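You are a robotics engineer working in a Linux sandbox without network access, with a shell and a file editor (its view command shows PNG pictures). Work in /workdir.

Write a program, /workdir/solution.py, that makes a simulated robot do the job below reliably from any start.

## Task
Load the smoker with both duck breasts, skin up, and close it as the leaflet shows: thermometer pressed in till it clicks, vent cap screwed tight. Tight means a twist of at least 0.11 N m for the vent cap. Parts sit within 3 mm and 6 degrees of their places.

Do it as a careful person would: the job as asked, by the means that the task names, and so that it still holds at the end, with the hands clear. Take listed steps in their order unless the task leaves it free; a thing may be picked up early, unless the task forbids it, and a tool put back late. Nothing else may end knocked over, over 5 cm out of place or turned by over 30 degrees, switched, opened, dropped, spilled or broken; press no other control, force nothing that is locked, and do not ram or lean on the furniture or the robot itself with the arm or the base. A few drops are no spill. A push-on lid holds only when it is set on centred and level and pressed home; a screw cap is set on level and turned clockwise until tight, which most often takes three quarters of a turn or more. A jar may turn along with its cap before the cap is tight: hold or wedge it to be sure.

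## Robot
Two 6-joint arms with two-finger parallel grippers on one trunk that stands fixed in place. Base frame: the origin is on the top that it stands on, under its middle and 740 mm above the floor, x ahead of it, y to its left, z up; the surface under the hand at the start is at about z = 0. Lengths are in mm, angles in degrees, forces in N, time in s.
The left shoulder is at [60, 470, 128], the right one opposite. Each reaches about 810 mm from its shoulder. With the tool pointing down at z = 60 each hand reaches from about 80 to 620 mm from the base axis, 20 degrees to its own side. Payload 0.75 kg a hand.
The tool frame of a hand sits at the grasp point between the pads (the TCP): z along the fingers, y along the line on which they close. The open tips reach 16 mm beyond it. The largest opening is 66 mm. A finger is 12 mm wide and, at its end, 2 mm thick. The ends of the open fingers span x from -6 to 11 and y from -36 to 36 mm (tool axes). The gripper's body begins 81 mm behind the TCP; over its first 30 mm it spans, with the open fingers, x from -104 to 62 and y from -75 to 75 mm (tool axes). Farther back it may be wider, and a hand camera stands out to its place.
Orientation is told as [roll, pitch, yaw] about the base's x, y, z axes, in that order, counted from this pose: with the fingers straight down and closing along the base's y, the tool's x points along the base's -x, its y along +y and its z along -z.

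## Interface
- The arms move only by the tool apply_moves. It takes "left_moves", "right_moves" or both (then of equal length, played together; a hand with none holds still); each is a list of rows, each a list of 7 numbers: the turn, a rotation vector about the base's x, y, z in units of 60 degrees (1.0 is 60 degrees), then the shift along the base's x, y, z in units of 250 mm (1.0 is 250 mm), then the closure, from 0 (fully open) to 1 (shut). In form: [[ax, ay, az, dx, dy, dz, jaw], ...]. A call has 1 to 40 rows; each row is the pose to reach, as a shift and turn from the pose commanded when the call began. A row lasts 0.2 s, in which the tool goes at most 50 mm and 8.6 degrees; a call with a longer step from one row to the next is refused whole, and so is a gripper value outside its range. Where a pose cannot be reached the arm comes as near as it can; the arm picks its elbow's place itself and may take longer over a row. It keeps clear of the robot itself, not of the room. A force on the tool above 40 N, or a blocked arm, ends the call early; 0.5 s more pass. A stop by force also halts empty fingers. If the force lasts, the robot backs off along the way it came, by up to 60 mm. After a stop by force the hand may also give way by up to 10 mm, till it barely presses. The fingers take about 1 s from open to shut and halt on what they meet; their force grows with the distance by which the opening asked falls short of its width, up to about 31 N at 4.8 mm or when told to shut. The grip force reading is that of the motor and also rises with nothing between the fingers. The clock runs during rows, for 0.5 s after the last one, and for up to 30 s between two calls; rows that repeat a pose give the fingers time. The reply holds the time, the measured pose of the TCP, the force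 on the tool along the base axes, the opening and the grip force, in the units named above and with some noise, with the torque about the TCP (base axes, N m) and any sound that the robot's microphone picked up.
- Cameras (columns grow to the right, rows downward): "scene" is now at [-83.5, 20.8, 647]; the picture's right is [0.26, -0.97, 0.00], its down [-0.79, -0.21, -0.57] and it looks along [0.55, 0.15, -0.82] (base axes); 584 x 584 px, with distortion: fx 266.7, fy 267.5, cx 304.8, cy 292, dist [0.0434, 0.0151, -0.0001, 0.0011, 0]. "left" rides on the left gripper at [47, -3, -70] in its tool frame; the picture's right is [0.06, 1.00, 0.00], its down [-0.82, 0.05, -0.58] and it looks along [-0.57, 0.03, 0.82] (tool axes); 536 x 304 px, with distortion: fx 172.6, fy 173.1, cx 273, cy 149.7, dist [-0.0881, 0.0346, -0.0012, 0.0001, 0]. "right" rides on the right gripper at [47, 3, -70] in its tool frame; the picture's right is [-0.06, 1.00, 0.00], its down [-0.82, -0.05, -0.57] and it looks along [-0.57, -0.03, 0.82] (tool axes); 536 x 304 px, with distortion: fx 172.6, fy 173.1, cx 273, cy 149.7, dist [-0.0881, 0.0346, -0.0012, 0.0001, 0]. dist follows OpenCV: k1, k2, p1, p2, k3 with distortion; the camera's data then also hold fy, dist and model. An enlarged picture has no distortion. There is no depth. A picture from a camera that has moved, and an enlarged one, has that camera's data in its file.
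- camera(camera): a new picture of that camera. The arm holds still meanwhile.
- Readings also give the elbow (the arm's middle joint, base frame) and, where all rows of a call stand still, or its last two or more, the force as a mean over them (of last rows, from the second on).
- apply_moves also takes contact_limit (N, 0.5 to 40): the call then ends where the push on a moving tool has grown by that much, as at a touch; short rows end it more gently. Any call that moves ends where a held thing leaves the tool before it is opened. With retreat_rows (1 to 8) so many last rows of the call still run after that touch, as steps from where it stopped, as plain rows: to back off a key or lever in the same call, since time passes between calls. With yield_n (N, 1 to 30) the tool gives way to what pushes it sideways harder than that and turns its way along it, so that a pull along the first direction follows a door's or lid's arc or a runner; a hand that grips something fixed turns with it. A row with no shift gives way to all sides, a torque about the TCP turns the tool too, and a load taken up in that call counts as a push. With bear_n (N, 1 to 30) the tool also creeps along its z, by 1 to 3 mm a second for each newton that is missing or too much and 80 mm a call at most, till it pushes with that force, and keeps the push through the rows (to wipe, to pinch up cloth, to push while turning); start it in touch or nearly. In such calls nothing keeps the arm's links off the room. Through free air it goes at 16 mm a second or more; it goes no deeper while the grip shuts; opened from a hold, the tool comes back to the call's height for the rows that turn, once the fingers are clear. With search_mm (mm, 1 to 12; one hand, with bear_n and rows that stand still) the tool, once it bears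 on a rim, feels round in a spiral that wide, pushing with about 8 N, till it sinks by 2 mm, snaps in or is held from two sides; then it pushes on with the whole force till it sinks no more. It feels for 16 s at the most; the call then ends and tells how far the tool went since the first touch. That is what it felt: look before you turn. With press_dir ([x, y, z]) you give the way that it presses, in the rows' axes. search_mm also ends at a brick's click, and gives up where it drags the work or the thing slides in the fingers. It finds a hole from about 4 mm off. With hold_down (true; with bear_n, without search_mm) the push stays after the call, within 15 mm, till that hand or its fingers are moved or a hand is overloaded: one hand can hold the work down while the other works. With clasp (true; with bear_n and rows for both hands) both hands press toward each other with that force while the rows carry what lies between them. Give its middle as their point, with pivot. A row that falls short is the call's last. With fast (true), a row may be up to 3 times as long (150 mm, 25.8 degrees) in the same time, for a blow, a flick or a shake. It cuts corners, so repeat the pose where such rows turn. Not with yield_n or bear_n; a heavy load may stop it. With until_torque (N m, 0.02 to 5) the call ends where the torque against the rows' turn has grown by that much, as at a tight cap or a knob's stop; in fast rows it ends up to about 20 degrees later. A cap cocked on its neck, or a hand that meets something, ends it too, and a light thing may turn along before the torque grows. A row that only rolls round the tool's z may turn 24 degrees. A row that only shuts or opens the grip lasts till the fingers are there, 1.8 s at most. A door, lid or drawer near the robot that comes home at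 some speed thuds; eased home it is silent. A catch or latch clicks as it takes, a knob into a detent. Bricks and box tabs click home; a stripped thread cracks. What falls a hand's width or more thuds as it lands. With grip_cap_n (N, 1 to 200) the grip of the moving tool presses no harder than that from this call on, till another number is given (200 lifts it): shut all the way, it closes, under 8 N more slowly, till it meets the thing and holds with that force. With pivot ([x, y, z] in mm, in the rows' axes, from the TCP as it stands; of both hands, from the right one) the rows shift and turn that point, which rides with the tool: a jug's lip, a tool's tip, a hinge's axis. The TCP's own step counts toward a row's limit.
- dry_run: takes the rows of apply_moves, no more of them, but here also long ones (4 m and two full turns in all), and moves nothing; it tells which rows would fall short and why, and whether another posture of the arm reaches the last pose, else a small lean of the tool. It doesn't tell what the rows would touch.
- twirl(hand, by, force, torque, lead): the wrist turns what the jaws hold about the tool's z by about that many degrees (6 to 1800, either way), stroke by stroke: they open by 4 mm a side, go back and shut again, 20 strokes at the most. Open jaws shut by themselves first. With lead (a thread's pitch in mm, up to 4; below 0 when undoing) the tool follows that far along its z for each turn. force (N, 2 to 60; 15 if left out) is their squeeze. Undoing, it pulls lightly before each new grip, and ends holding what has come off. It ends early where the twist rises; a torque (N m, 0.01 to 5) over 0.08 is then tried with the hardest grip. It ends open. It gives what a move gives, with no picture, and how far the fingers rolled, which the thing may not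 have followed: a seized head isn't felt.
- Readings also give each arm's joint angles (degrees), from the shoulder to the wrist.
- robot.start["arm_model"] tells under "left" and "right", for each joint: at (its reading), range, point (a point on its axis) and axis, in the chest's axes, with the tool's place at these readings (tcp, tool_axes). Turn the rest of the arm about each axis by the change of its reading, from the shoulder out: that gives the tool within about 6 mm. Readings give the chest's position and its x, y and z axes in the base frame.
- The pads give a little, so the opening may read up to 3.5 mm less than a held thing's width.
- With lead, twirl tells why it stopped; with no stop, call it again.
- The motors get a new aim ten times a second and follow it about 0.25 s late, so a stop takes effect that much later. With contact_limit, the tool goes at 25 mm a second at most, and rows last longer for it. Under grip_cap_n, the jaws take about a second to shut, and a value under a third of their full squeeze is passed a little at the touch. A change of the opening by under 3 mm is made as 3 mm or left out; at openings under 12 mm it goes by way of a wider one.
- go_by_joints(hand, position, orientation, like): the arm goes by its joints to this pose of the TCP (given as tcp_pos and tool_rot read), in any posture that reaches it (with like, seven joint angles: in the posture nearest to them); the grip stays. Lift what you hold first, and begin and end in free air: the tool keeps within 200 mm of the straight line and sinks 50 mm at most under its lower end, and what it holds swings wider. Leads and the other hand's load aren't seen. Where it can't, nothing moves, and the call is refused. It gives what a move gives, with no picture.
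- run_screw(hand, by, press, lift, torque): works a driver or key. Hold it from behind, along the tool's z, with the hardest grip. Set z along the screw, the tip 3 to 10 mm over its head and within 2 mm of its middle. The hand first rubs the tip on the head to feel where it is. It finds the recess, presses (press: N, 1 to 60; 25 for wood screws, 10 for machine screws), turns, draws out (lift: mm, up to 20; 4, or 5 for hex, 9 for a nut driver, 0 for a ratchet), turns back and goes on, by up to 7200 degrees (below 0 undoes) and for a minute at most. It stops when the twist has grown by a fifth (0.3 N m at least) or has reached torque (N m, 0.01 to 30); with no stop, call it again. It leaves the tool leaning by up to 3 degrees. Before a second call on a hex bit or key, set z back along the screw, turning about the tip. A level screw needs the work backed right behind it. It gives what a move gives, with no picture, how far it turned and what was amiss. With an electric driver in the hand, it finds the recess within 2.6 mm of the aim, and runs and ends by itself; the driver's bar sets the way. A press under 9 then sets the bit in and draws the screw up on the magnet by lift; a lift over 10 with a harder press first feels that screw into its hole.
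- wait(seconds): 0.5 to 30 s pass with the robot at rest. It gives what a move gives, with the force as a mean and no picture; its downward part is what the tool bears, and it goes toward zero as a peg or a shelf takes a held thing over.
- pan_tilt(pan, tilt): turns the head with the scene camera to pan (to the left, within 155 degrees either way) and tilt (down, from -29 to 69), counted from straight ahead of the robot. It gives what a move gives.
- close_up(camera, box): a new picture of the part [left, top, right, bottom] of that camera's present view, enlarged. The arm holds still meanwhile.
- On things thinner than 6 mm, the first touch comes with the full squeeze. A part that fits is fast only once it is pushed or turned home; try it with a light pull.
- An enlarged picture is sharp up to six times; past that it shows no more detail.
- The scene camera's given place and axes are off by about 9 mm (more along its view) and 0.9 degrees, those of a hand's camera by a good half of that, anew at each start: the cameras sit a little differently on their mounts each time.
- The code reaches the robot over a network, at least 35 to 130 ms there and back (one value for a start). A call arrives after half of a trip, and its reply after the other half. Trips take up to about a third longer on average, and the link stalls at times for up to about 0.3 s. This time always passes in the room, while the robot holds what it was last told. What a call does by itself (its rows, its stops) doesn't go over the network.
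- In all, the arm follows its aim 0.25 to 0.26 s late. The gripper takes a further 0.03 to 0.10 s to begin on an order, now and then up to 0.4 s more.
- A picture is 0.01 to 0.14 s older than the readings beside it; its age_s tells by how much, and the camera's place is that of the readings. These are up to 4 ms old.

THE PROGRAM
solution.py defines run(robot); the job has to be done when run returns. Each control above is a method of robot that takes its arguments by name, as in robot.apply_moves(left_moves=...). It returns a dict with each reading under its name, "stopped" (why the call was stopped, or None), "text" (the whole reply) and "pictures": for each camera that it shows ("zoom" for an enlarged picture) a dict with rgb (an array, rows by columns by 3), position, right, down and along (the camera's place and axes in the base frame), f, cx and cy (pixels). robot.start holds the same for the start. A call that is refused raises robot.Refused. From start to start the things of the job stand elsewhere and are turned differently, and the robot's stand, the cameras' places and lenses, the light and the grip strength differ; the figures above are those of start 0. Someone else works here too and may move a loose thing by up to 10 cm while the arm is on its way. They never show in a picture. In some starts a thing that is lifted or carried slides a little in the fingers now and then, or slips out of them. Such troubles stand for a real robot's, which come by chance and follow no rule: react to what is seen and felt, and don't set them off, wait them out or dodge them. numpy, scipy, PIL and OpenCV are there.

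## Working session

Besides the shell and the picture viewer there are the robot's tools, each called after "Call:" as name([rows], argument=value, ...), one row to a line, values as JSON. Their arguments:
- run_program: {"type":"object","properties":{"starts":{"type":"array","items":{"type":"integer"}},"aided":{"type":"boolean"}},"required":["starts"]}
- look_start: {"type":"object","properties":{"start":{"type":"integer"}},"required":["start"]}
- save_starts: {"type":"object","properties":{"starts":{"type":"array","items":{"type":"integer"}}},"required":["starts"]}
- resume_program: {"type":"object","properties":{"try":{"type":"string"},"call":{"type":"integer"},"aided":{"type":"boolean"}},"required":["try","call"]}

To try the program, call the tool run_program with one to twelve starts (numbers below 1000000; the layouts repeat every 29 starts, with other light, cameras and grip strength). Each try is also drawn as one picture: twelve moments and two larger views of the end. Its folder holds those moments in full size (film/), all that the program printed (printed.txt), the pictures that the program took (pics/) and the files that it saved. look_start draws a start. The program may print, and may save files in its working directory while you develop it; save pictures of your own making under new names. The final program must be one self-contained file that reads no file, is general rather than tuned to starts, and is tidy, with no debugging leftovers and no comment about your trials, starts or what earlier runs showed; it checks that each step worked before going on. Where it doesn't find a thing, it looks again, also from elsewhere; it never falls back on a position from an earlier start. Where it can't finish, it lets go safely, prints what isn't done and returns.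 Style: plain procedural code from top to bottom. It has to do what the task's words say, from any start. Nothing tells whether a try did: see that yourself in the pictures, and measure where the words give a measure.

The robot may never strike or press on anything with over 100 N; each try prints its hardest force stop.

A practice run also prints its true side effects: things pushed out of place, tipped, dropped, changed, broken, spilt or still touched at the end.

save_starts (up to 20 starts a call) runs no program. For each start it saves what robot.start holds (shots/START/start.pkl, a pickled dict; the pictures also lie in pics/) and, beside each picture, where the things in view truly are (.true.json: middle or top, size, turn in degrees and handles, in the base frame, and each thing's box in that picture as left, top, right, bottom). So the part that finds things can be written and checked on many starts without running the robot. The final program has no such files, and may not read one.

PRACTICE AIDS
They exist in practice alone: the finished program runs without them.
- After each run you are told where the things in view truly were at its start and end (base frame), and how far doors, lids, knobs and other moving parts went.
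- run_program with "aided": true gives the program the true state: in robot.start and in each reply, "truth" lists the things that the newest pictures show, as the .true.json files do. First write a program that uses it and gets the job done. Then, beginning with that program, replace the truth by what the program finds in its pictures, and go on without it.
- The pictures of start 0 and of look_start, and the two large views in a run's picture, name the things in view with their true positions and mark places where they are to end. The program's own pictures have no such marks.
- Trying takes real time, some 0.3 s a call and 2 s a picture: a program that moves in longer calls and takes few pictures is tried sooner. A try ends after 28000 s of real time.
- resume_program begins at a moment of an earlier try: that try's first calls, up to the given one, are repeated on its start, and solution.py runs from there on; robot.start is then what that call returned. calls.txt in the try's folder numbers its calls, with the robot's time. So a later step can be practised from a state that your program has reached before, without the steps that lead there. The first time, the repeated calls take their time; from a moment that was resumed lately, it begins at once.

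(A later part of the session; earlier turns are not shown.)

Call:
run_program(starts=[0], aided=true)

```text
start 0: the program ran to its end; ended at 1 s after 9 calls; force stops 0; side effects: none; picture: runs/004_start0/film.png
truly, at the start (base frame, mm): smoker pan middle [319.0, 218.0, 47.0], turned -89.0 degrees; steel cup middle [227.0, 439.0, 17.0], turned -53.0 degrees; oak chip puck middle [381.0, 404.0, 19.0], turned 178.0 degrees; drip tray middle [239.0, 620.0, 20.0], turned 90.0 degrees; wire rack middle [460.0, 610.0, 37.0], turned -90.0 degrees; duck breast middle [132.0, -14.0, 13.0], turned 147.0 degrees; duck breast middle [280.0, -155.0, 22.0], turned -93.0 degrees; smoker lid middle [443.0, -90.0, 29.0], turned -90.0 degrees; dial thermometer middle [238.0, -226.0, 34.0], turned -90.0 degrees; vent cap middle [314.0, 14.0, 18.0], turned -3.0 degrees; blue tea towel middle [324.0, -389.0, 27.0], its own corners [[218.0, -320.0, 1.0], [353.0, -393.0, 1.0], [464.0, -375.0, 4.0], [229.0, -360.0, 38.0]], 15% lying open; rack board middle [373.0, 565.0, 5.0], turned -90.0 degrees; smoker leaflet middle [643.0, 220.0, 133.0], turned -90.0 degrees; duck board middle [373.0, -110.0, 22.0], turned -90.0 degrees
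truly, at the end (base frame, mm): smoker pan middle [319.0, 218.0, 47.0], turned -89.0 degrees; steel cup middle [227.0, 439.0, 17.0], turned -53.0 degrees; oak chip puck middle [381.0, 404.0, 19.0], turned 178.0 degrees; drip tray middle [239.0, 620.0, 20.0], turned 90.0 degrees; wire rack middle [460.0, 610.0, 37.0], turned -90.0 degrees; duck breast middle [132.0, -14.0, 13.0], turned 147.0 degrees; duck breast middle [280.0, -155.0, 22.0], turned -93.0 degrees; smoker lid middle [443.0, -90.0, 29.0], turned -90.0 degrees; dial thermometer middle [238.0, -226.0, 34.0], turned -90.0 degrees; vent cap middle [314.0, 14.0, 18.0], turned -3.0 degrees; blue tea towel middle [324.0, -389.0, 27.0], its own corners [[218.0, -320.0, 1.0], [353.0, -393.0, 1.0], [464.0, -375.0, 4.0], [229.0, -360.0, 38.0]], 15% lying open; rack board middle [373.0, 565.0, 5.0], turned -90.0 degrees; smoker leaflet middle [643.0, 220.0, 133.0], turned -90.0 degrees; duck board middle [373.0, -110.0, 22.0], turned -90.0 degrees
leaf {'position': array([-83.5,  20.8, 647. ]), 'right': array([ 0.2618, -0.9651,  0.    ]), 'down': array([-0.7914, -0.2147, -0.5724]), 'along': array([ 0.5524,  0.1498, -0.82  ]), 'f': 978.0, 'cx': 273.5, 'cy': 666.9, 'age_s': 0.04, 'rgb': (584, 584, 3)}
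leaf1 {'position': array([-83.5,  20.8, 647. ]), 'right': array([ 0.2618, -0.9651,  0.    ]), 'down': array([-0.7914, -0.2147, -0.5724]), 'along': array([ 0.5524,  0.1499, -0.82  ]), 'f': 1742.2, 'cx': 472.2, 'cy': 1106.1, 'age_s': 0.027, 'rgb': (584, 584, 3)}
leaf2 {'position': array([-83.5,  20.8, 647. ]), 'right': array([ 0.2618, -0.9651,  0.    ]), 'down': array([-0.7914, -0.2147, -0.5724]), 'along': array([ 0.5524,  0.1498, -0.82  ]), 'f': 1746.8, 'cx': 31.3, 'cy': 1076.3, 'age_s': 0.028, 'rgb': (584, 584, 3)}
leaf3 {'position': array([-83.5,  20.8, 647. ]), 'right': array([ 0.2618, -0.9651,  0.    ]), 'down': array([-0.7914, -0.2147, -0.5724]), 'along': array([ 0.5524,  0.1498, -0.82  ]), 'f': 1736.0, 'cx': 472.2, 'cy': 787.4, 'age_s': 0.028, 'rgb': (584, 584, 3)}
leaf4 {'position': array([-83.5,  20.8, 647. ]), 'right': array([ 0.2618, -0.9651,  0.    ]), 'down': array([-0.7914, -0.2147, -0.5724]), 'along': array([ 0.5524,  0.1498, -0.82  ]), 'f': 1740.7, 'cx': 63.7, 'cy': 788.8, 'age_s': 0.029, 'rgb': (584, 584, 3)}
pan {'position': array([-83.5,  20.8, 647. ]), 'right': array([ 0.2618, -0.9651,  0.    ]), 'down': array([-0.7914, -0.2147, -0.5724]), 'along': array([ 0.5524,  0.1498, -0.82  ]), 'f': 1202.8, 'cx': 425.5, 'cy': 322.9, 'age_s': 0.029, 'rgb': (584, 584, 3)}
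lid {'position': array([-83.5,  20.8, 647. ]), 'right': array([ 0.2618, -0.9651,  0.    ]), 'down': array([-0.7914, -0.2147, -0.5724]), 'along': array([ 0.5524,  0.1498, -0.82  ]), 'f': 1120.3, 'cx': -100.9, 'cy': 217.3, 'age_s': 0.03, 'rgb': (584, 584, 3)}
rack {'position': array([-83.5,  20.8, 647. ]), 'right': array([ 0.2618, -0.9651,  0.    ]), 'down': array([-0.7914, -0.2147, -0.5724]), 'along': array([ 0.5524,  0.1498, -0.82  ]), 'f': 960.8, 'cx': 815.5, 'cy': 405.4, 'age_s': 0.04, 'rgb': (584, 584, 3)}
th {'position': array([-83.5,  20.8, 647. ]), 'right': array([ 0.2618, -0.9651,  0.    ]), 'down': array([-0.7914, -0.2147, -0.5724]), 'along': array([ 0.5524,  0.1498, -0.82  ]), 'f': 2629.5, 'cx': -1017.4, 'cy': -318.5, 'age_s': 0.041, 'rgb': (584, 584, 3)}
9.86 times; it has an f, cx and cy of its own
dict_keys(['stopped', 'text', '9.86 times; it has an f, cx and cy of its own', 'truth', 'pictures'])
```

```bash
cd /workdir/runs/004_start0; ls . pics; python3 -c "
import cv2,numpy as np
I=[cv2.imread(f'leaf{i}.png') for i in (1,2,3,4)]
cv2.imwrite('/workdir/view/a.png',np.vstack([np.hstack(I[:2]),np.hstack(I[2:])]))
I=[cv2.imread(f'{i}.png') for i in ('pan','lid','rack','th')]
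cv2.imwrite('/workdir/view/b.png',np.vstack([np.hstack(I[:2]),np.hstack(I[2:])]))
"
```

```text
.:
calls.txt
film
film.png
leaf.png
leaf1.png
leaf2.png
leaf3.png
leaf4.png
lid.png
pan.png
pics
printed.txt
rack.png
solution.py
th.png

pics:
000_left.json
000_left.png
000_right.json
000_right.png
000_scene.json
000_scene.png
001_zoom.json
001_zoom.png
002_zoom.json
002_zoom.png
003_zoom.json
003_zoom.png
004_zoom.json
004_zoom.png
005_zoom.json
005_zoom.png
006_zoom.json
006_zoom.png
007_zoom.json
007_zoom.png
008_zoom.json
008_zoom.png
009_zoom.json
009_zoom.png
```

View /workdir/view/a.png

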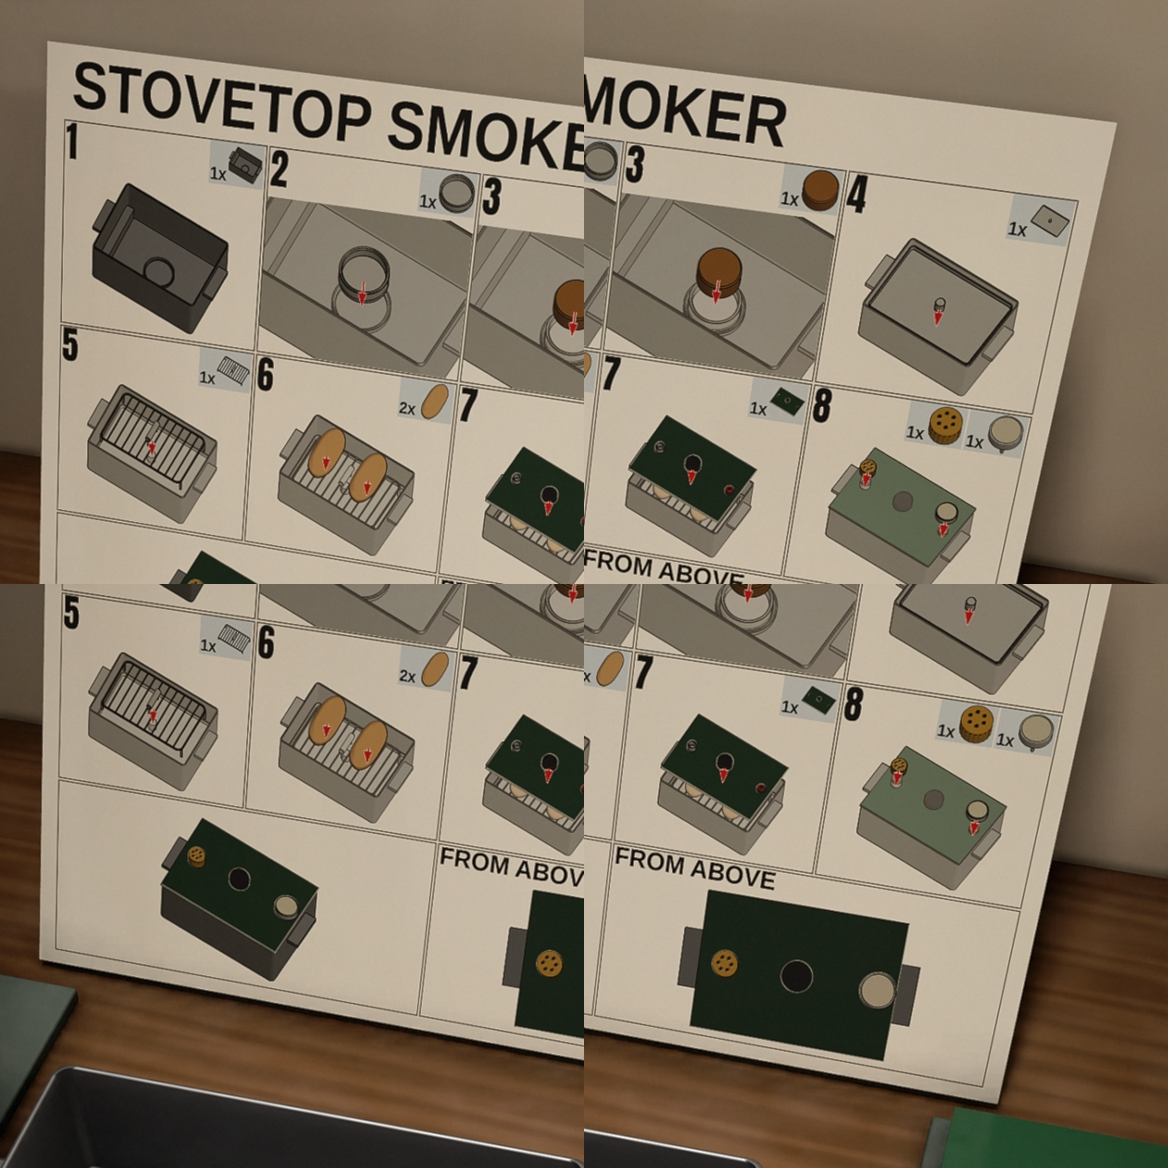

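View /workdir/view/b.png

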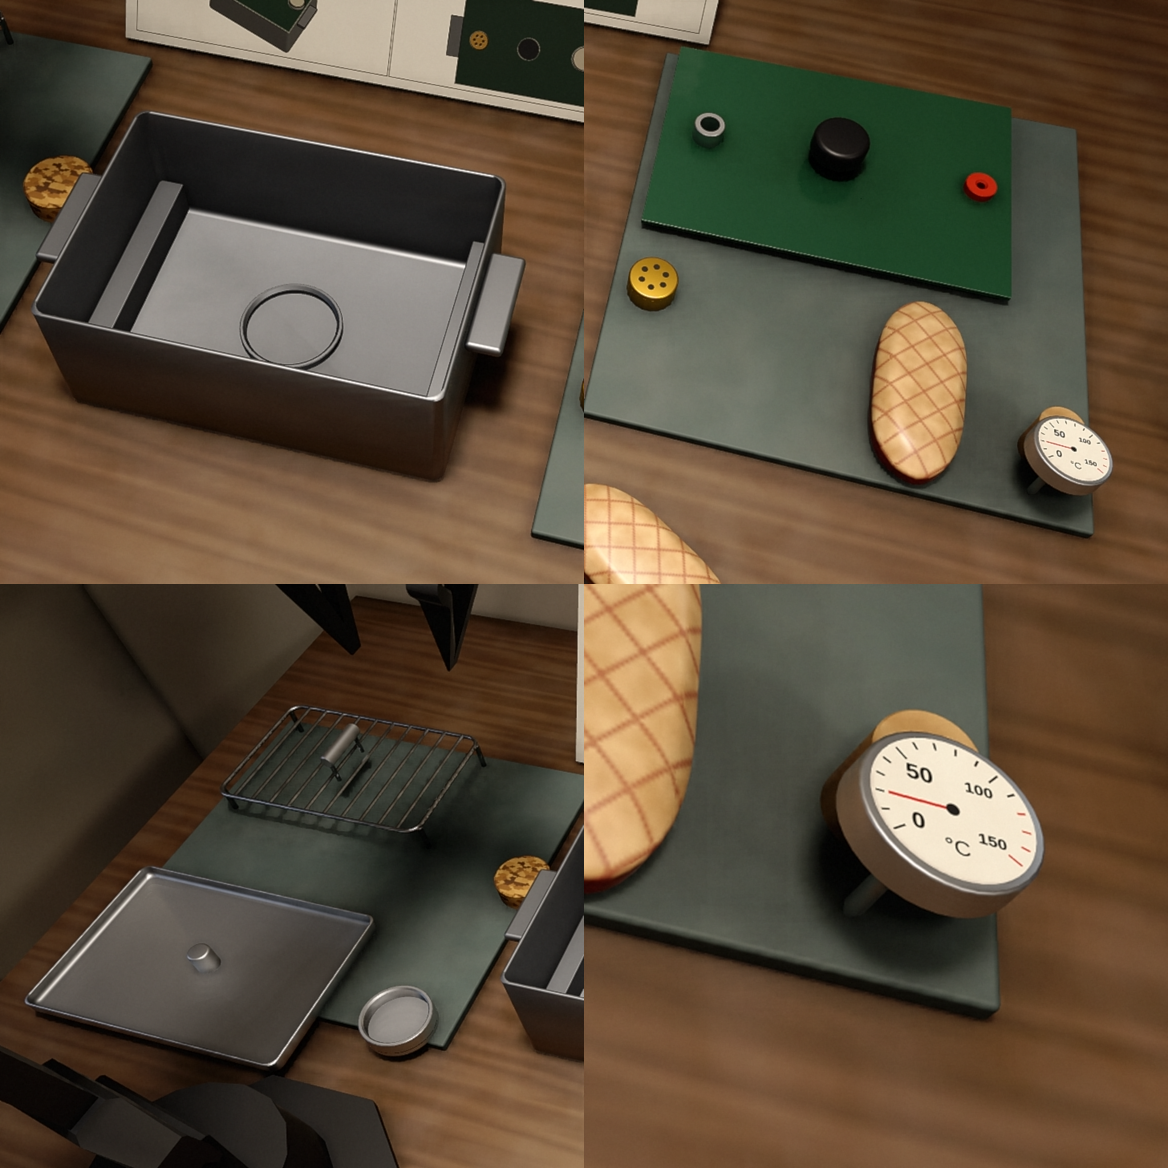

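```bash
cd /workdir; python3 -c "
import json,pickle
import numpy as np, cv2
for s in range(29):
    T={}
    for c in ['scene','left','right']:
        for t in json.load(open(f'shots/{s}/pics/000_{c}.true.json'))['things']:
            T[(t['name'],tuple(t['centre']))]=t
    print(s,'; '.join(f\"{t['name']} {[int(x) for x in t['centre']]} {t.get('yaw')} tilt {t.get('tilt')} {t['foot_top_z']}\" for t in T.values() if 'towel' not in t['name'] and 'leaflet' not in t['name'] and (t.get('tilt') or 'thermo' in t['name'])))
sizes=set()
for s in range(29):
    for t in json.load(open(f'shots/{s}/pics/000_scene.true.json'))['things']:
        sizes.add((t['name'],tuple(t.get('size',[])),tuple(t.keys())))
for x in sorted(sizes): print(x)
"; python3 -c "
import pickle
import numpy as np, cv2
for s in range(29):
    d=pickle.load(open(f'/workdir/shots/{s}/start.pkl','rb'))
    print(s,[(c,p['f'],p['cx'],p['cy'],p['rgb'].shape[:2]) for c,p in d['pictures'].items()], d['pictures']['scene']['dist'][:2])
" | head -12
```

```text
0 dial thermometer [238, -226, 34] -90.0 tilt 11 [3.0, 64.0]
1 dial thermometer [257, -439, 35] -87.0 tilt 0 [10.0, 60.0]
2 dial thermometer [297, -470, 27] -130.0 tilt 175 [-1.0, 54.0]
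3 dial thermometer [263, -230, 35] -90.0 tilt 0 [10.0, 60.0]
4 duck breast [199, -296, 19] -73.0 tilt 8 [-2.0, 41.0]; dial thermometer [233, -377, 22] -16.0 tilt 61 [-11.0, 54.0]
5 duck breast [151, -226, 20] 85.0 tilt 8 [-2.0, 41.0]; dial thermometer [280, -314, 22] 96.0 tilt 61 [-17.0, 61.0]
6 duck breast [172, -174, 18] 101.0 tilt 6 [-2.0, 37.0]; dial thermometer [349, -321, 25] 169.0 tilt 180 [0.0, 50.0]
7 dial thermometer [349, -216, 22] -44.0 tilt 61 [-13.0, 57.0]
8 dial thermometer [242, -437, 35] -89.0 tilt 0 [10.0, 60.0]
9 dial thermometer [265, -231, 35] -88.0 tilt 0 [10.0, 60.0]
10 steel cup [253, 178, 13] -173.0 tilt 11 [-1.0, 27.0]; oak chip puck [423, 189, 15] 125.0 tilt 17 [-3.0, 34.0]; dial thermometer [260, -433, 35] -87.0 tilt 0 [10.0, 60.0]
11 dial thermometer [257, -432, 35] -89.0 tilt 0 [10.0, 60.0]
12 dial thermometer [263, -430, 35] -90.0 tilt 0 [10.0, 60.0]
13 dial thermometer [263, -430, 35] -90.0 tilt 0 [10.0, 60.0]
14 oak chip puck [348, 196, 16] -125.0 tilt 19 [-4.0, 36.0]; dial thermometer [280, -434, 34] -152.0 tilt 7 [6.0, 63.0]
15 dial thermometer [253, -231, 35] -85.0 tilt 0 [10.0, 60.0]
16 dial thermometer [263, -330, 35] -90.0 tilt 0 [10.0, 60.0]
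17 dial thermometer [263, -430, 35] -90.0 tilt 0 [10.0, 60.0]; vent cap [219, -167, 15] 30.0 tilt 30 [-3.0, 34.0]
18 dial thermometer [283, -333, 22] 99.0 tilt 62 [-16.0, 59.0]
19 duck breast [209, -202, 20] 7.0 tilt 18 [-3.0, 43.0]; dial thermometer [263, -430, 35] -90.0 tilt 0 [10.0, 60.0]
20 dial thermometer [363, -381, 22] -111.0 tilt 61 [-13.0, 56.0]
21 dial thermometer [126, -311, 25] 37.0 tilt 180 [0.0, 50.0]
22 dial thermometer [263, -330, 35] -90.0 tilt 0 [10.0, 60.0]
23 dial thermometer [263, -380, 35] -90.0 tilt 0 [10.0, 60.0]
24 dial thermometer [263, -480, 35] -90.0 tilt 0 [10.0, 60.0]
25 steel cup [291, 298, 14] -154.0 tilt 15 [-3.0, 32.0]; oak chip puck [395, 300, 17] -165.0 tilt 22 [-3.0, 37.0]; smoker lid [509, -257, 27] 103.0 tilt 4 [0.0, 55.0]; dial thermometer [274, -342, 35] -100.0 tilt 4 [8.0, 62.0]
26 dial thermometer [292, -523, 27] 141.0 tilt 175 [-1.0, 54.0]
27 dial thermometer [263, -430, 35] -90.0 tilt 0 [10.0, 60.0]; vent cap [257, -154, 15] 28.0 tilt 30 [-3.0, 34.0]
28 dial thermometer [263, -480, 35] -90.0 tilt 0 [10.0, 60.0]
('blue tea towel', (), ('name', 'centre', 'corners', 'top_z', 'own_corners', 'lies_open', 'box'))
('dial thermometer', (44.0, 44.0, 50.0), ('name', 'centre', 'size', 'yaw', 'tilt', 'foot_top_z', 'box'))
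('drip tray', (226.0, 151.0, 21.0), ('name', 'centre', 'size', 'yaw', 'tilt', 'foot_top_z', 'box'))
('duck board', (300.0, 310.0, 43.0), ('name', 'centre', 'size', 'yaw', 'tilt', 'foot_top_z', 'box'))
('duck breast', (55.0, 122.0, 26.0), ('name', 'centre', 'size', 'yaw', 'tilt', 'foot_top_z', 'box'))
('oak chip puck', (47.0, 47.0, 19.0), ('name', 'centre', 'size', 'yaw', 'tilt', 'foot_top_z', 'box'))
('rack board', (330.0, 310.0, 9.0), ('name', 'centre', 'size', 'yaw', 'tilt', 'foot_top_z', 'box'))
('smoker leaflet', (420.0, 193.0, 265.0), ('name', 'centre', 'size', 'yaw', 'tilt', 'foot_top_z', 'box'))
('smoker lid', (240.0, 165.0, 39.0), ('name', 'centre', 'size', 'yaw', 'tilt', 'foot_top_z', 'box'))
('smoker pan', (284.0, 165.0, 94.0), ('name', 'centre', 'size', 'yaw', 'tilt', 'foot_top_z', 'box'))
('steel cup', (56.0, 56.0, 16.0), ('name', 'centre', 'size', 'yaw', 'tilt', 'foot_top_z', 'box'))
('vent cap', (32.0, 32.0, 17.0), ('name', 'centre', 'size', 'yaw', 'tilt', 'foot_top_z', 'box'))
('wire rack', (203.0, 130.0, 56.0), ('name', 'centre', 'size', 'yaw', 'tilt', 'foot_top_z', 'box'))
0 [('scene', 266.7, 304.8, 292.0, (584, 584)), ('right', 172.6, 273.0, 149.7, (304, 536)), ('left', 172.6, 273.0, 149.7, (304, 536))] [0.0434 0.0151]
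1 [('scene', 227.5, 304.8, 292.0, (584, 584)), ('right', 172.6, 273.0, 149.7, (304, 536)), ('left', 172.6, 273.0, 149.7, (304, 536))] [0.0434 0.0151]
2 [('scene', 227.4, 304.8, 292.0, (584, 584)), ('right', 172.6, 273.0, 149.7, (304, 536)), ('left', 172.6, 273.0, 149.7, (304, 536))] [0.0434 0.0151]
3 [('scene', 235.7, 304.8, 292.0, (584, 584)), ('right', 172.6, 273.0, 149.7, (304, 536)), ('left', 172.6, 273.0, 149.7, (304, 536))] [0.0434 0.0151]
4 [('scene', 252.3, 304.8, 292.0, (584, 584)), ('right', 172.6, 273.0, 149.7, (304, 536)), ('left', 172.6, 273.0, 149.7, (304, 536))] [0.0434 0.0151]
5 [('scene', 226.7, 304.8, 292.0, (584, 584)), ('right', 172.6, 273.0, 149.7, (304, 536)), ('left', 172.6, 273.0, 149.7, (304, 536))] [0.0434 0.0151]
6 [('scene', 289.6, 304.8, 292.0, (584, 584)), ('right', 172.6, 273.0, 149.7, (304, 536)), ('left', 172.6, 273.0, 149.7, (304, 536))] [0.0434 0.0151]
7 [('scene', 235.1, 304.8, 292.0, (584, 584)), ('right', 172.6, 273.0, 149.7, (304, 536)), ('left', 172.6, 273.0, 149.7, (304, 536))] [0.0434 0.0151]
8 [('scene', 234.8, 304.8, 292.0, (584, 584)), ('right', 172.6, 273.0, 149.7, (304, 536)), ('left', 172.6, 273.0, 149.7, (304, 536))] [0.0434 0.0151]
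9 [('scene', 302.2, 304.8, 292.0, (584, 584)), ('right', 172.6, 273.0, 149.7, (304, 536)), ('left', 172.6, 273.0, 149.7, (304, 536))] [0.0434 0.0151]
10 [('scene', 227.4, 304.8, 292.0, (584, 584)), ('right', 172.6, 273.0, 149.7, (304, 536)), ('left', 172.6, 273.0, 149.7, (304, 536))] [0.0434 0.0151]
11 [('scene', 226.6, 304.8, 292.0, (584, 584)), ('right', 172.6, 273.0, 149.7, (304, 536)), ('left', 172.6, 273.0, 149.7, (304, 536))] [0.0434 0.0151]
```

View /workdir/view/all1.png

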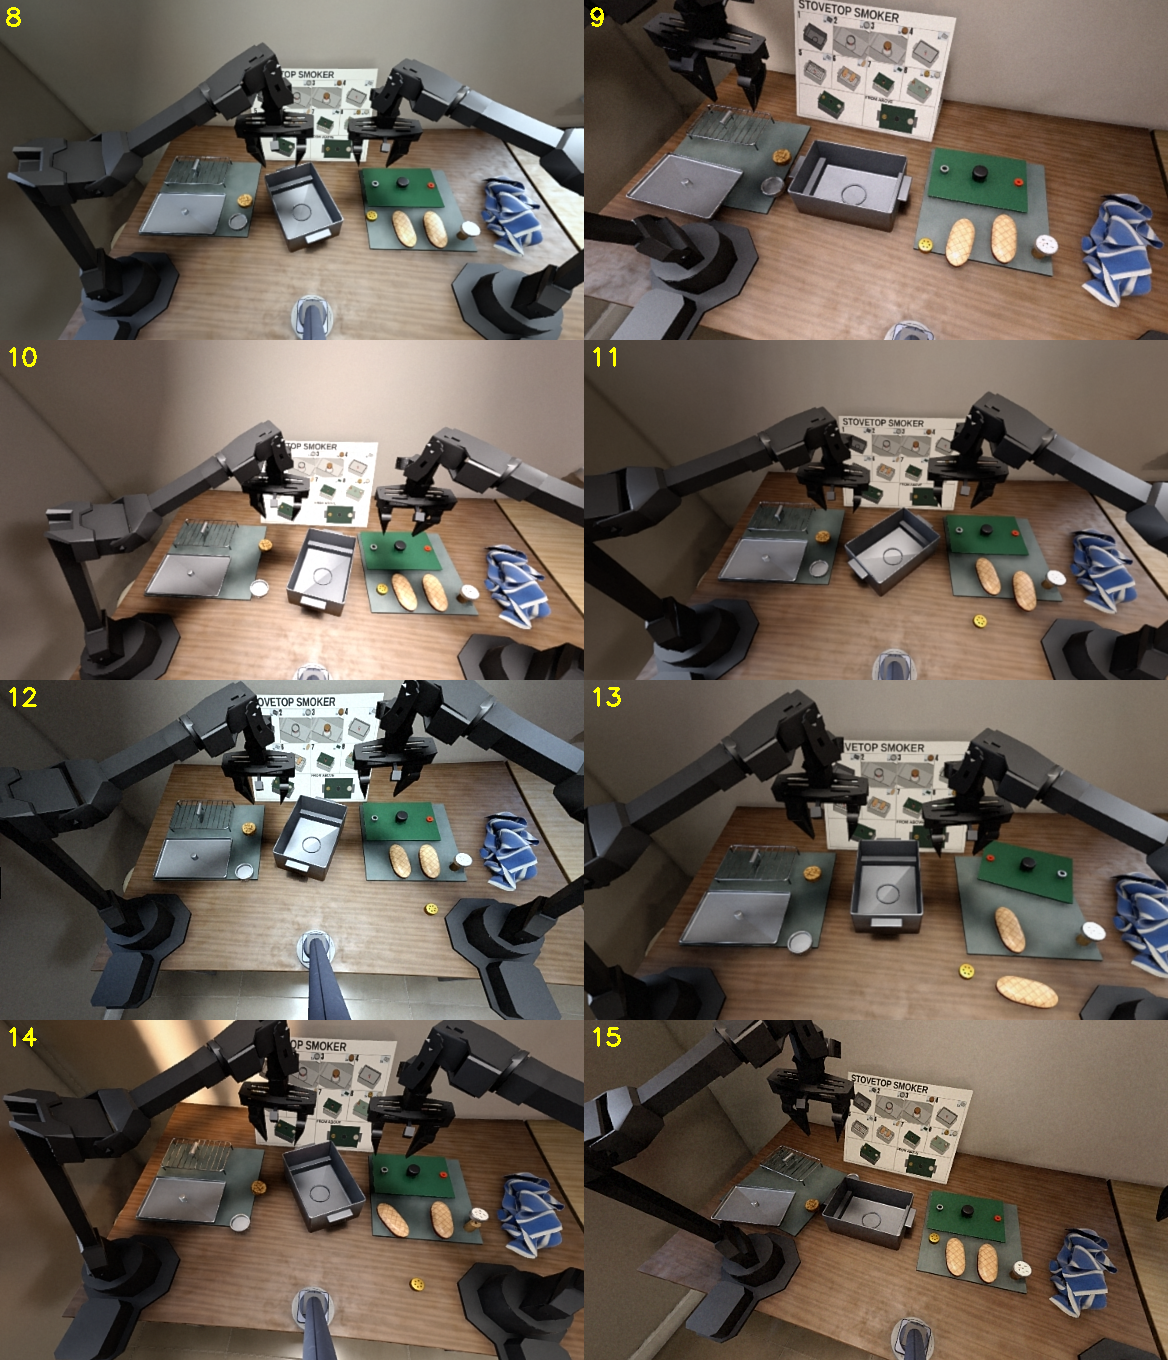

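```bash
cd /workdir; cat > solution.py <<'EOF'
import numpy as np, cv2, time, os, sys
from scipy.spatial.transform import Rotation as Rot
def run(robot):
    print(os.getcwd(), os.cpu_count(), os.path.exists('/workdir/solution.py'), sys.version)
    st={'r':robot.start}
    def mv(hand, d, w=(0,0,0), jaw=0, n=None, hold=0, **k):
        d=np.array(d,float); w=np.array(w,float)
        n=n or int(max(1,np.ceil(np.linalg.norm(d)/30),np.ceil(np.linalg.norm(w)/7)))
        rows=[list(w/60*(i+1)/n)+list(d/250*(i+1)/n)+[jaw] for i in range(n)]
        rows+= [rows[-1]]*hold
        t=time.time()
        p0=np.array(st['r'][hand+'_tcp_pos']); 
        r=robot.apply_moves(**{hand+'_moves':rows},**k)
        st['r']=r
        print(d,w,'->',np.round(np.array(r[hand+'_tcp_pos'])-p0,1),r[hand+'_tcp_pos'],r[hand+'_tool_rot'],r[hand+'_wrist_force'],r[hand+'_joint angles'],r['t'],r['stopped'],list(r['pictures']),round(time.time()-t,1))
        return r
    r=mv('left',(0,0,0))
    print(r['text']); print(r.keys())
    mv('left',(-60,-186,-30))
    for i in range(2): mv('left',(0,0,0),hold=3)
    for i in range(6): mv('left',(1,0,0))
    for i in range(8): mv('left',(-1,0,0))
    for i in range(6): mv('left',(0,1,0))
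    for i in range(8): mv('left',(0,-1,0))
    for i in range(6): mv('left',(0,0,1))
    for i in range(8): mv('left',(0,0,-1))
    for i in range(4): mv('left',(0,0,0),(0,0,1))
    for i in range(4): mv('left',(0,0,0),(0,0,-1))
    for i in range(4): mv('left',(0,0,0),(0,1,0))
    for i in range(4): mv('left',(0,0,0),(0,-1,0))
    t=time.time(); r=robot.camera(camera='left'); print(time.time()-t, r['text'], r.keys())
    t=time.time(); r=robot.close_up(camera='left',box=[0,0,536,304]); print(time.time()-t, r['text'], r['pictures']['zoom']['rgb'].shape)
    t=time.time(); r=robot.close_up(camera='left',box=[150,50,400,200]); print(time.time()-t, r['text'], r['pictures']['zoom']['rgb'].shape)
    t=time.time(); r=robot.close_up(camera='left',box=[150,50,250,200]); print(time.time()-t, r['text'], r['pictures']['zoom']['rgb'].shape)
    r=robot.dry_run(left_moves=[[0,0,0,0,-1,0,0],[0,0,0,0,-2,0,0]]); print(r)
    r=robot.wait(seconds=1); print(r['text'])
    t=time.time(); r=robot.pan_tilt(pan=0,tilt=55); print(time.time()-t,r['text'],list(r['pictures']))
EOF
```

```text
(no output)
```

Call:
run_program(starts=[0], aided=true)

```text
start 0: the program ran to its end; ended at 54 s after 69 calls; force stops 0; side effects: none; picture: runs/005_start0/film.png
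truly, at the start (base frame, mm): smoker pan middle [319.0, 218.0, 47.0], turned -89.0 degrees; steel cup middle [227.0, 439.0, 17.0], turned -53.0 degrees; oak chip puck middle [381.0, 404.0, 19.0], turned 178.0 degrees; drip tray middle [239.0, 620.0, 20.0], turned 90.0 degrees; wire rack middle [460.0, 610.0, 37.0], turned -90.0 degrees; duck breast middle [132.0, -14.0, 13.0], turned 147.0 degrees; duck breast middle [280.0, -155.0, 22.0], turned -93.0 degrees; smoker lid middle [443.0, -90.0, 29.0], turned -90.0 degrees; dial thermometer middle [238.0, -226.0, 34.0], turned -90.0 degrees; vent cap middle [314.0, 14.0, 18.0], turned -3.0 degrees; blue tea towel middle [324.0, -389.0, 27.0], its own corners [[218.0, -320.0, 1.0], [353.0, -393.0, 1.0], [464.0, -375.0, 4.0], [229.0, -360.0, 38.0]], 15% lying open; rack board middle [373.0, 565.0, 5.0], turned -90.0 degrees; smoker leaflet middle [643.0, 220.0, 133.0], turned -90.0 degrees; duck board middle [373.0, -110.0, 22.0], turned -90.0 degrees
truly, at the end (base frame, mm): smoker pan middle [319.0, 218.0, 47.0], turned -89.0 degrees; steel cup middle [227.0, 439.0, 17.0], turned -53.0 degrees; oak chip puck middle [381.0, 404.0, 19.0], turned 178.0 degrees; drip tray middle [239.0, 620.0, 20.0], turned 90.0 degrees; wire rack middle [460.0, 610.0, 37.0], turned -90.0 degrees; duck breast middle [132.0, -14.0, 13.0], turned 147.0 degrees; duck breast middle [280.0, -155.0, 22.0], turned -93.0 degrees; smoker lid middle [443.0, -90.0, 29.0], turned -90.0 degrees; dial thermometer middle [238.0, -226.0, 34.0], turned -90.0 degrees; vent cap middle [314.0, 14.0, 18.0], turned -3.0 degrees; blue tea towel middle [324.0, -389.0, 27.0], its own corners [[218.0, -320.0, 1.0], [353.0, -393.0, 1.0], [464.0, -375.0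, 4.0], [229.0, -360.0, 38.0]], 15% lying open; smoker leaflet middle [643.0, 220.0, 133.0], turned -90.0 degrees; duck board middle [373.0, -110.0, 22.0], turned -90.0 degrees; rack board middle [373.0, 565.0, 5.0], turned -90.0 degrees
z': [9.0, 48.0]}, {'name': 'dial thermometer', 'centre': [238.0, -226.0, 34.0], 'size': [44.0, 44.0, 50.0], 'yaw': -90.0, 'tilt': 11, 'foot_top_z': [3.0, 64.0]}, {'name': 'vent cap', 'centre': [314.0, 14.0, 18.0], 'size': [32.0, 32.0, 17.0], 'yaw': -3.0, 'tilt': 0, 'foot_top_z': [9.0, 26.0]}, {'name': 'blue tea towel', 'centre': [324.0, -389.0, 27.0], 'corners': [[188.0, -376.0, 10.0], [459.0, -451.0, 16.0], [464.0, -375.0, 4.0], [218.0, -320.0, 1.0]], 'top_z': 80.0, 'own_corners': [[218.0, -320.0, 1.0], [353.0, -393.0, 1.0], [464.0, -375.0, 4.0], [229.0, -360.0, 38.0]], 'lies_open': 0.15}, {'name': 'smoker leaflet', 'centre': [643.0, 220.0, 133.0], 'size': [420.0, 193.0, 265.0], 'yaw': -90.0, 'tilt': 0, 'foot_top_z': [0.0, 265.0]}, {'name': 'duck board', 'centre': [373.0, -110.0, 22.0], 'size': [300.0, 310.0, 43.0], 'yaw': -90.0, 'tilt': 0, 'foot_top_z': [0.0, 43.0]}, {'name': 'rack board', 'centre': [373.0, 565.0, 5.0], 'size': [330.0, 310.0, 9.0], 'yaw': -90.0, 'tilt': 0, 'foot_top_z': [0.0, 9.0]}], 'pictures': {}}
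t: 52.9
left_tcp_pos: [295.4, 214.4, 241.4]
left_tool_rot: [1.4, 0.9, -0.2]
left_wrist_force: [7.6, -7.4, 3.5]
left_mean force: [8.16, -7.95, 4.97]
left_moment: [0.16, 0.2, -0.04]
left_width: 66.0
left_gripper_force: 0.0
left_joint angles: [47.5, -1.2, 0.0, 88.9, -0.2, 93.9, 47.3]
left_elbow: [96.1, 430.9, 429.1]
right_tcp_pos: [396.1, -468.8, 203.7]
right_tool_rot: [-0.1, 0.5, 0.0]
right_wrist_force: [0.3, -0.3, 0.3]
right_mean force: [-0.23, -0.08, 0.03]
right_moment: [0.0, 0.01, 0.01]
right_width: 66.0
right_gripper_force: 0.2
right_joint angles: [0.3, -3.8, 0.0, 99.2, -0.1, 85.2, 0.2]
right_elbow: [98.9, -470.1, 431.1]
chest position: [-0.1, 0.0, 128.1]
chest axes: [[1.0, 0.0, 0.0], [0.0, 1.0, 0.0], [0.0, 0.0, 1.0]]
head pan, tilt: [15.2, 55.1]
1.851111650466919 t: 54.1
left_tcp_pos: [295.3, 214.5, 241.3]
left_tool_rot: [1.4, 0.9, -0.2]
left_wrist_force: [8.3, -6.8, 2.8]
left_moment: [0.08, 0.18, -0.01]
left_width: 66.0
left_gripper_force: 0.2
left_joint angles: [47.5, -1.2, 0.0, 89.0, -0.2, 93.9, 47.3]
left_elbow: [96.1, 430.9, 429.1]
right_tcp_pos: [396.1, -468.8, 203.7]
right_tool_rot: [-0.1, 0.5, 0.0]
right_wrist_force: [-0.3, -0.5, -0.6]
right_moment: [0.03, 0.01, 0.04]
right_width: 66.0
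right_gripper_force: 0.0
right_joint angles: [0.3, -3.8, 0.0, 99.2, -0.1, 85.2, 0.2]
right_elbow: [98.9, -470.1, 431.1]
chest position: [-0.1, 0.0, 128.1]
chest axes: [[1.0, 0.0, 0.0], [0.0, 1.0, 0.0], [0.0, 0.0, 1.0]]
head pan, tilt: [0.0, 55.1] []
```

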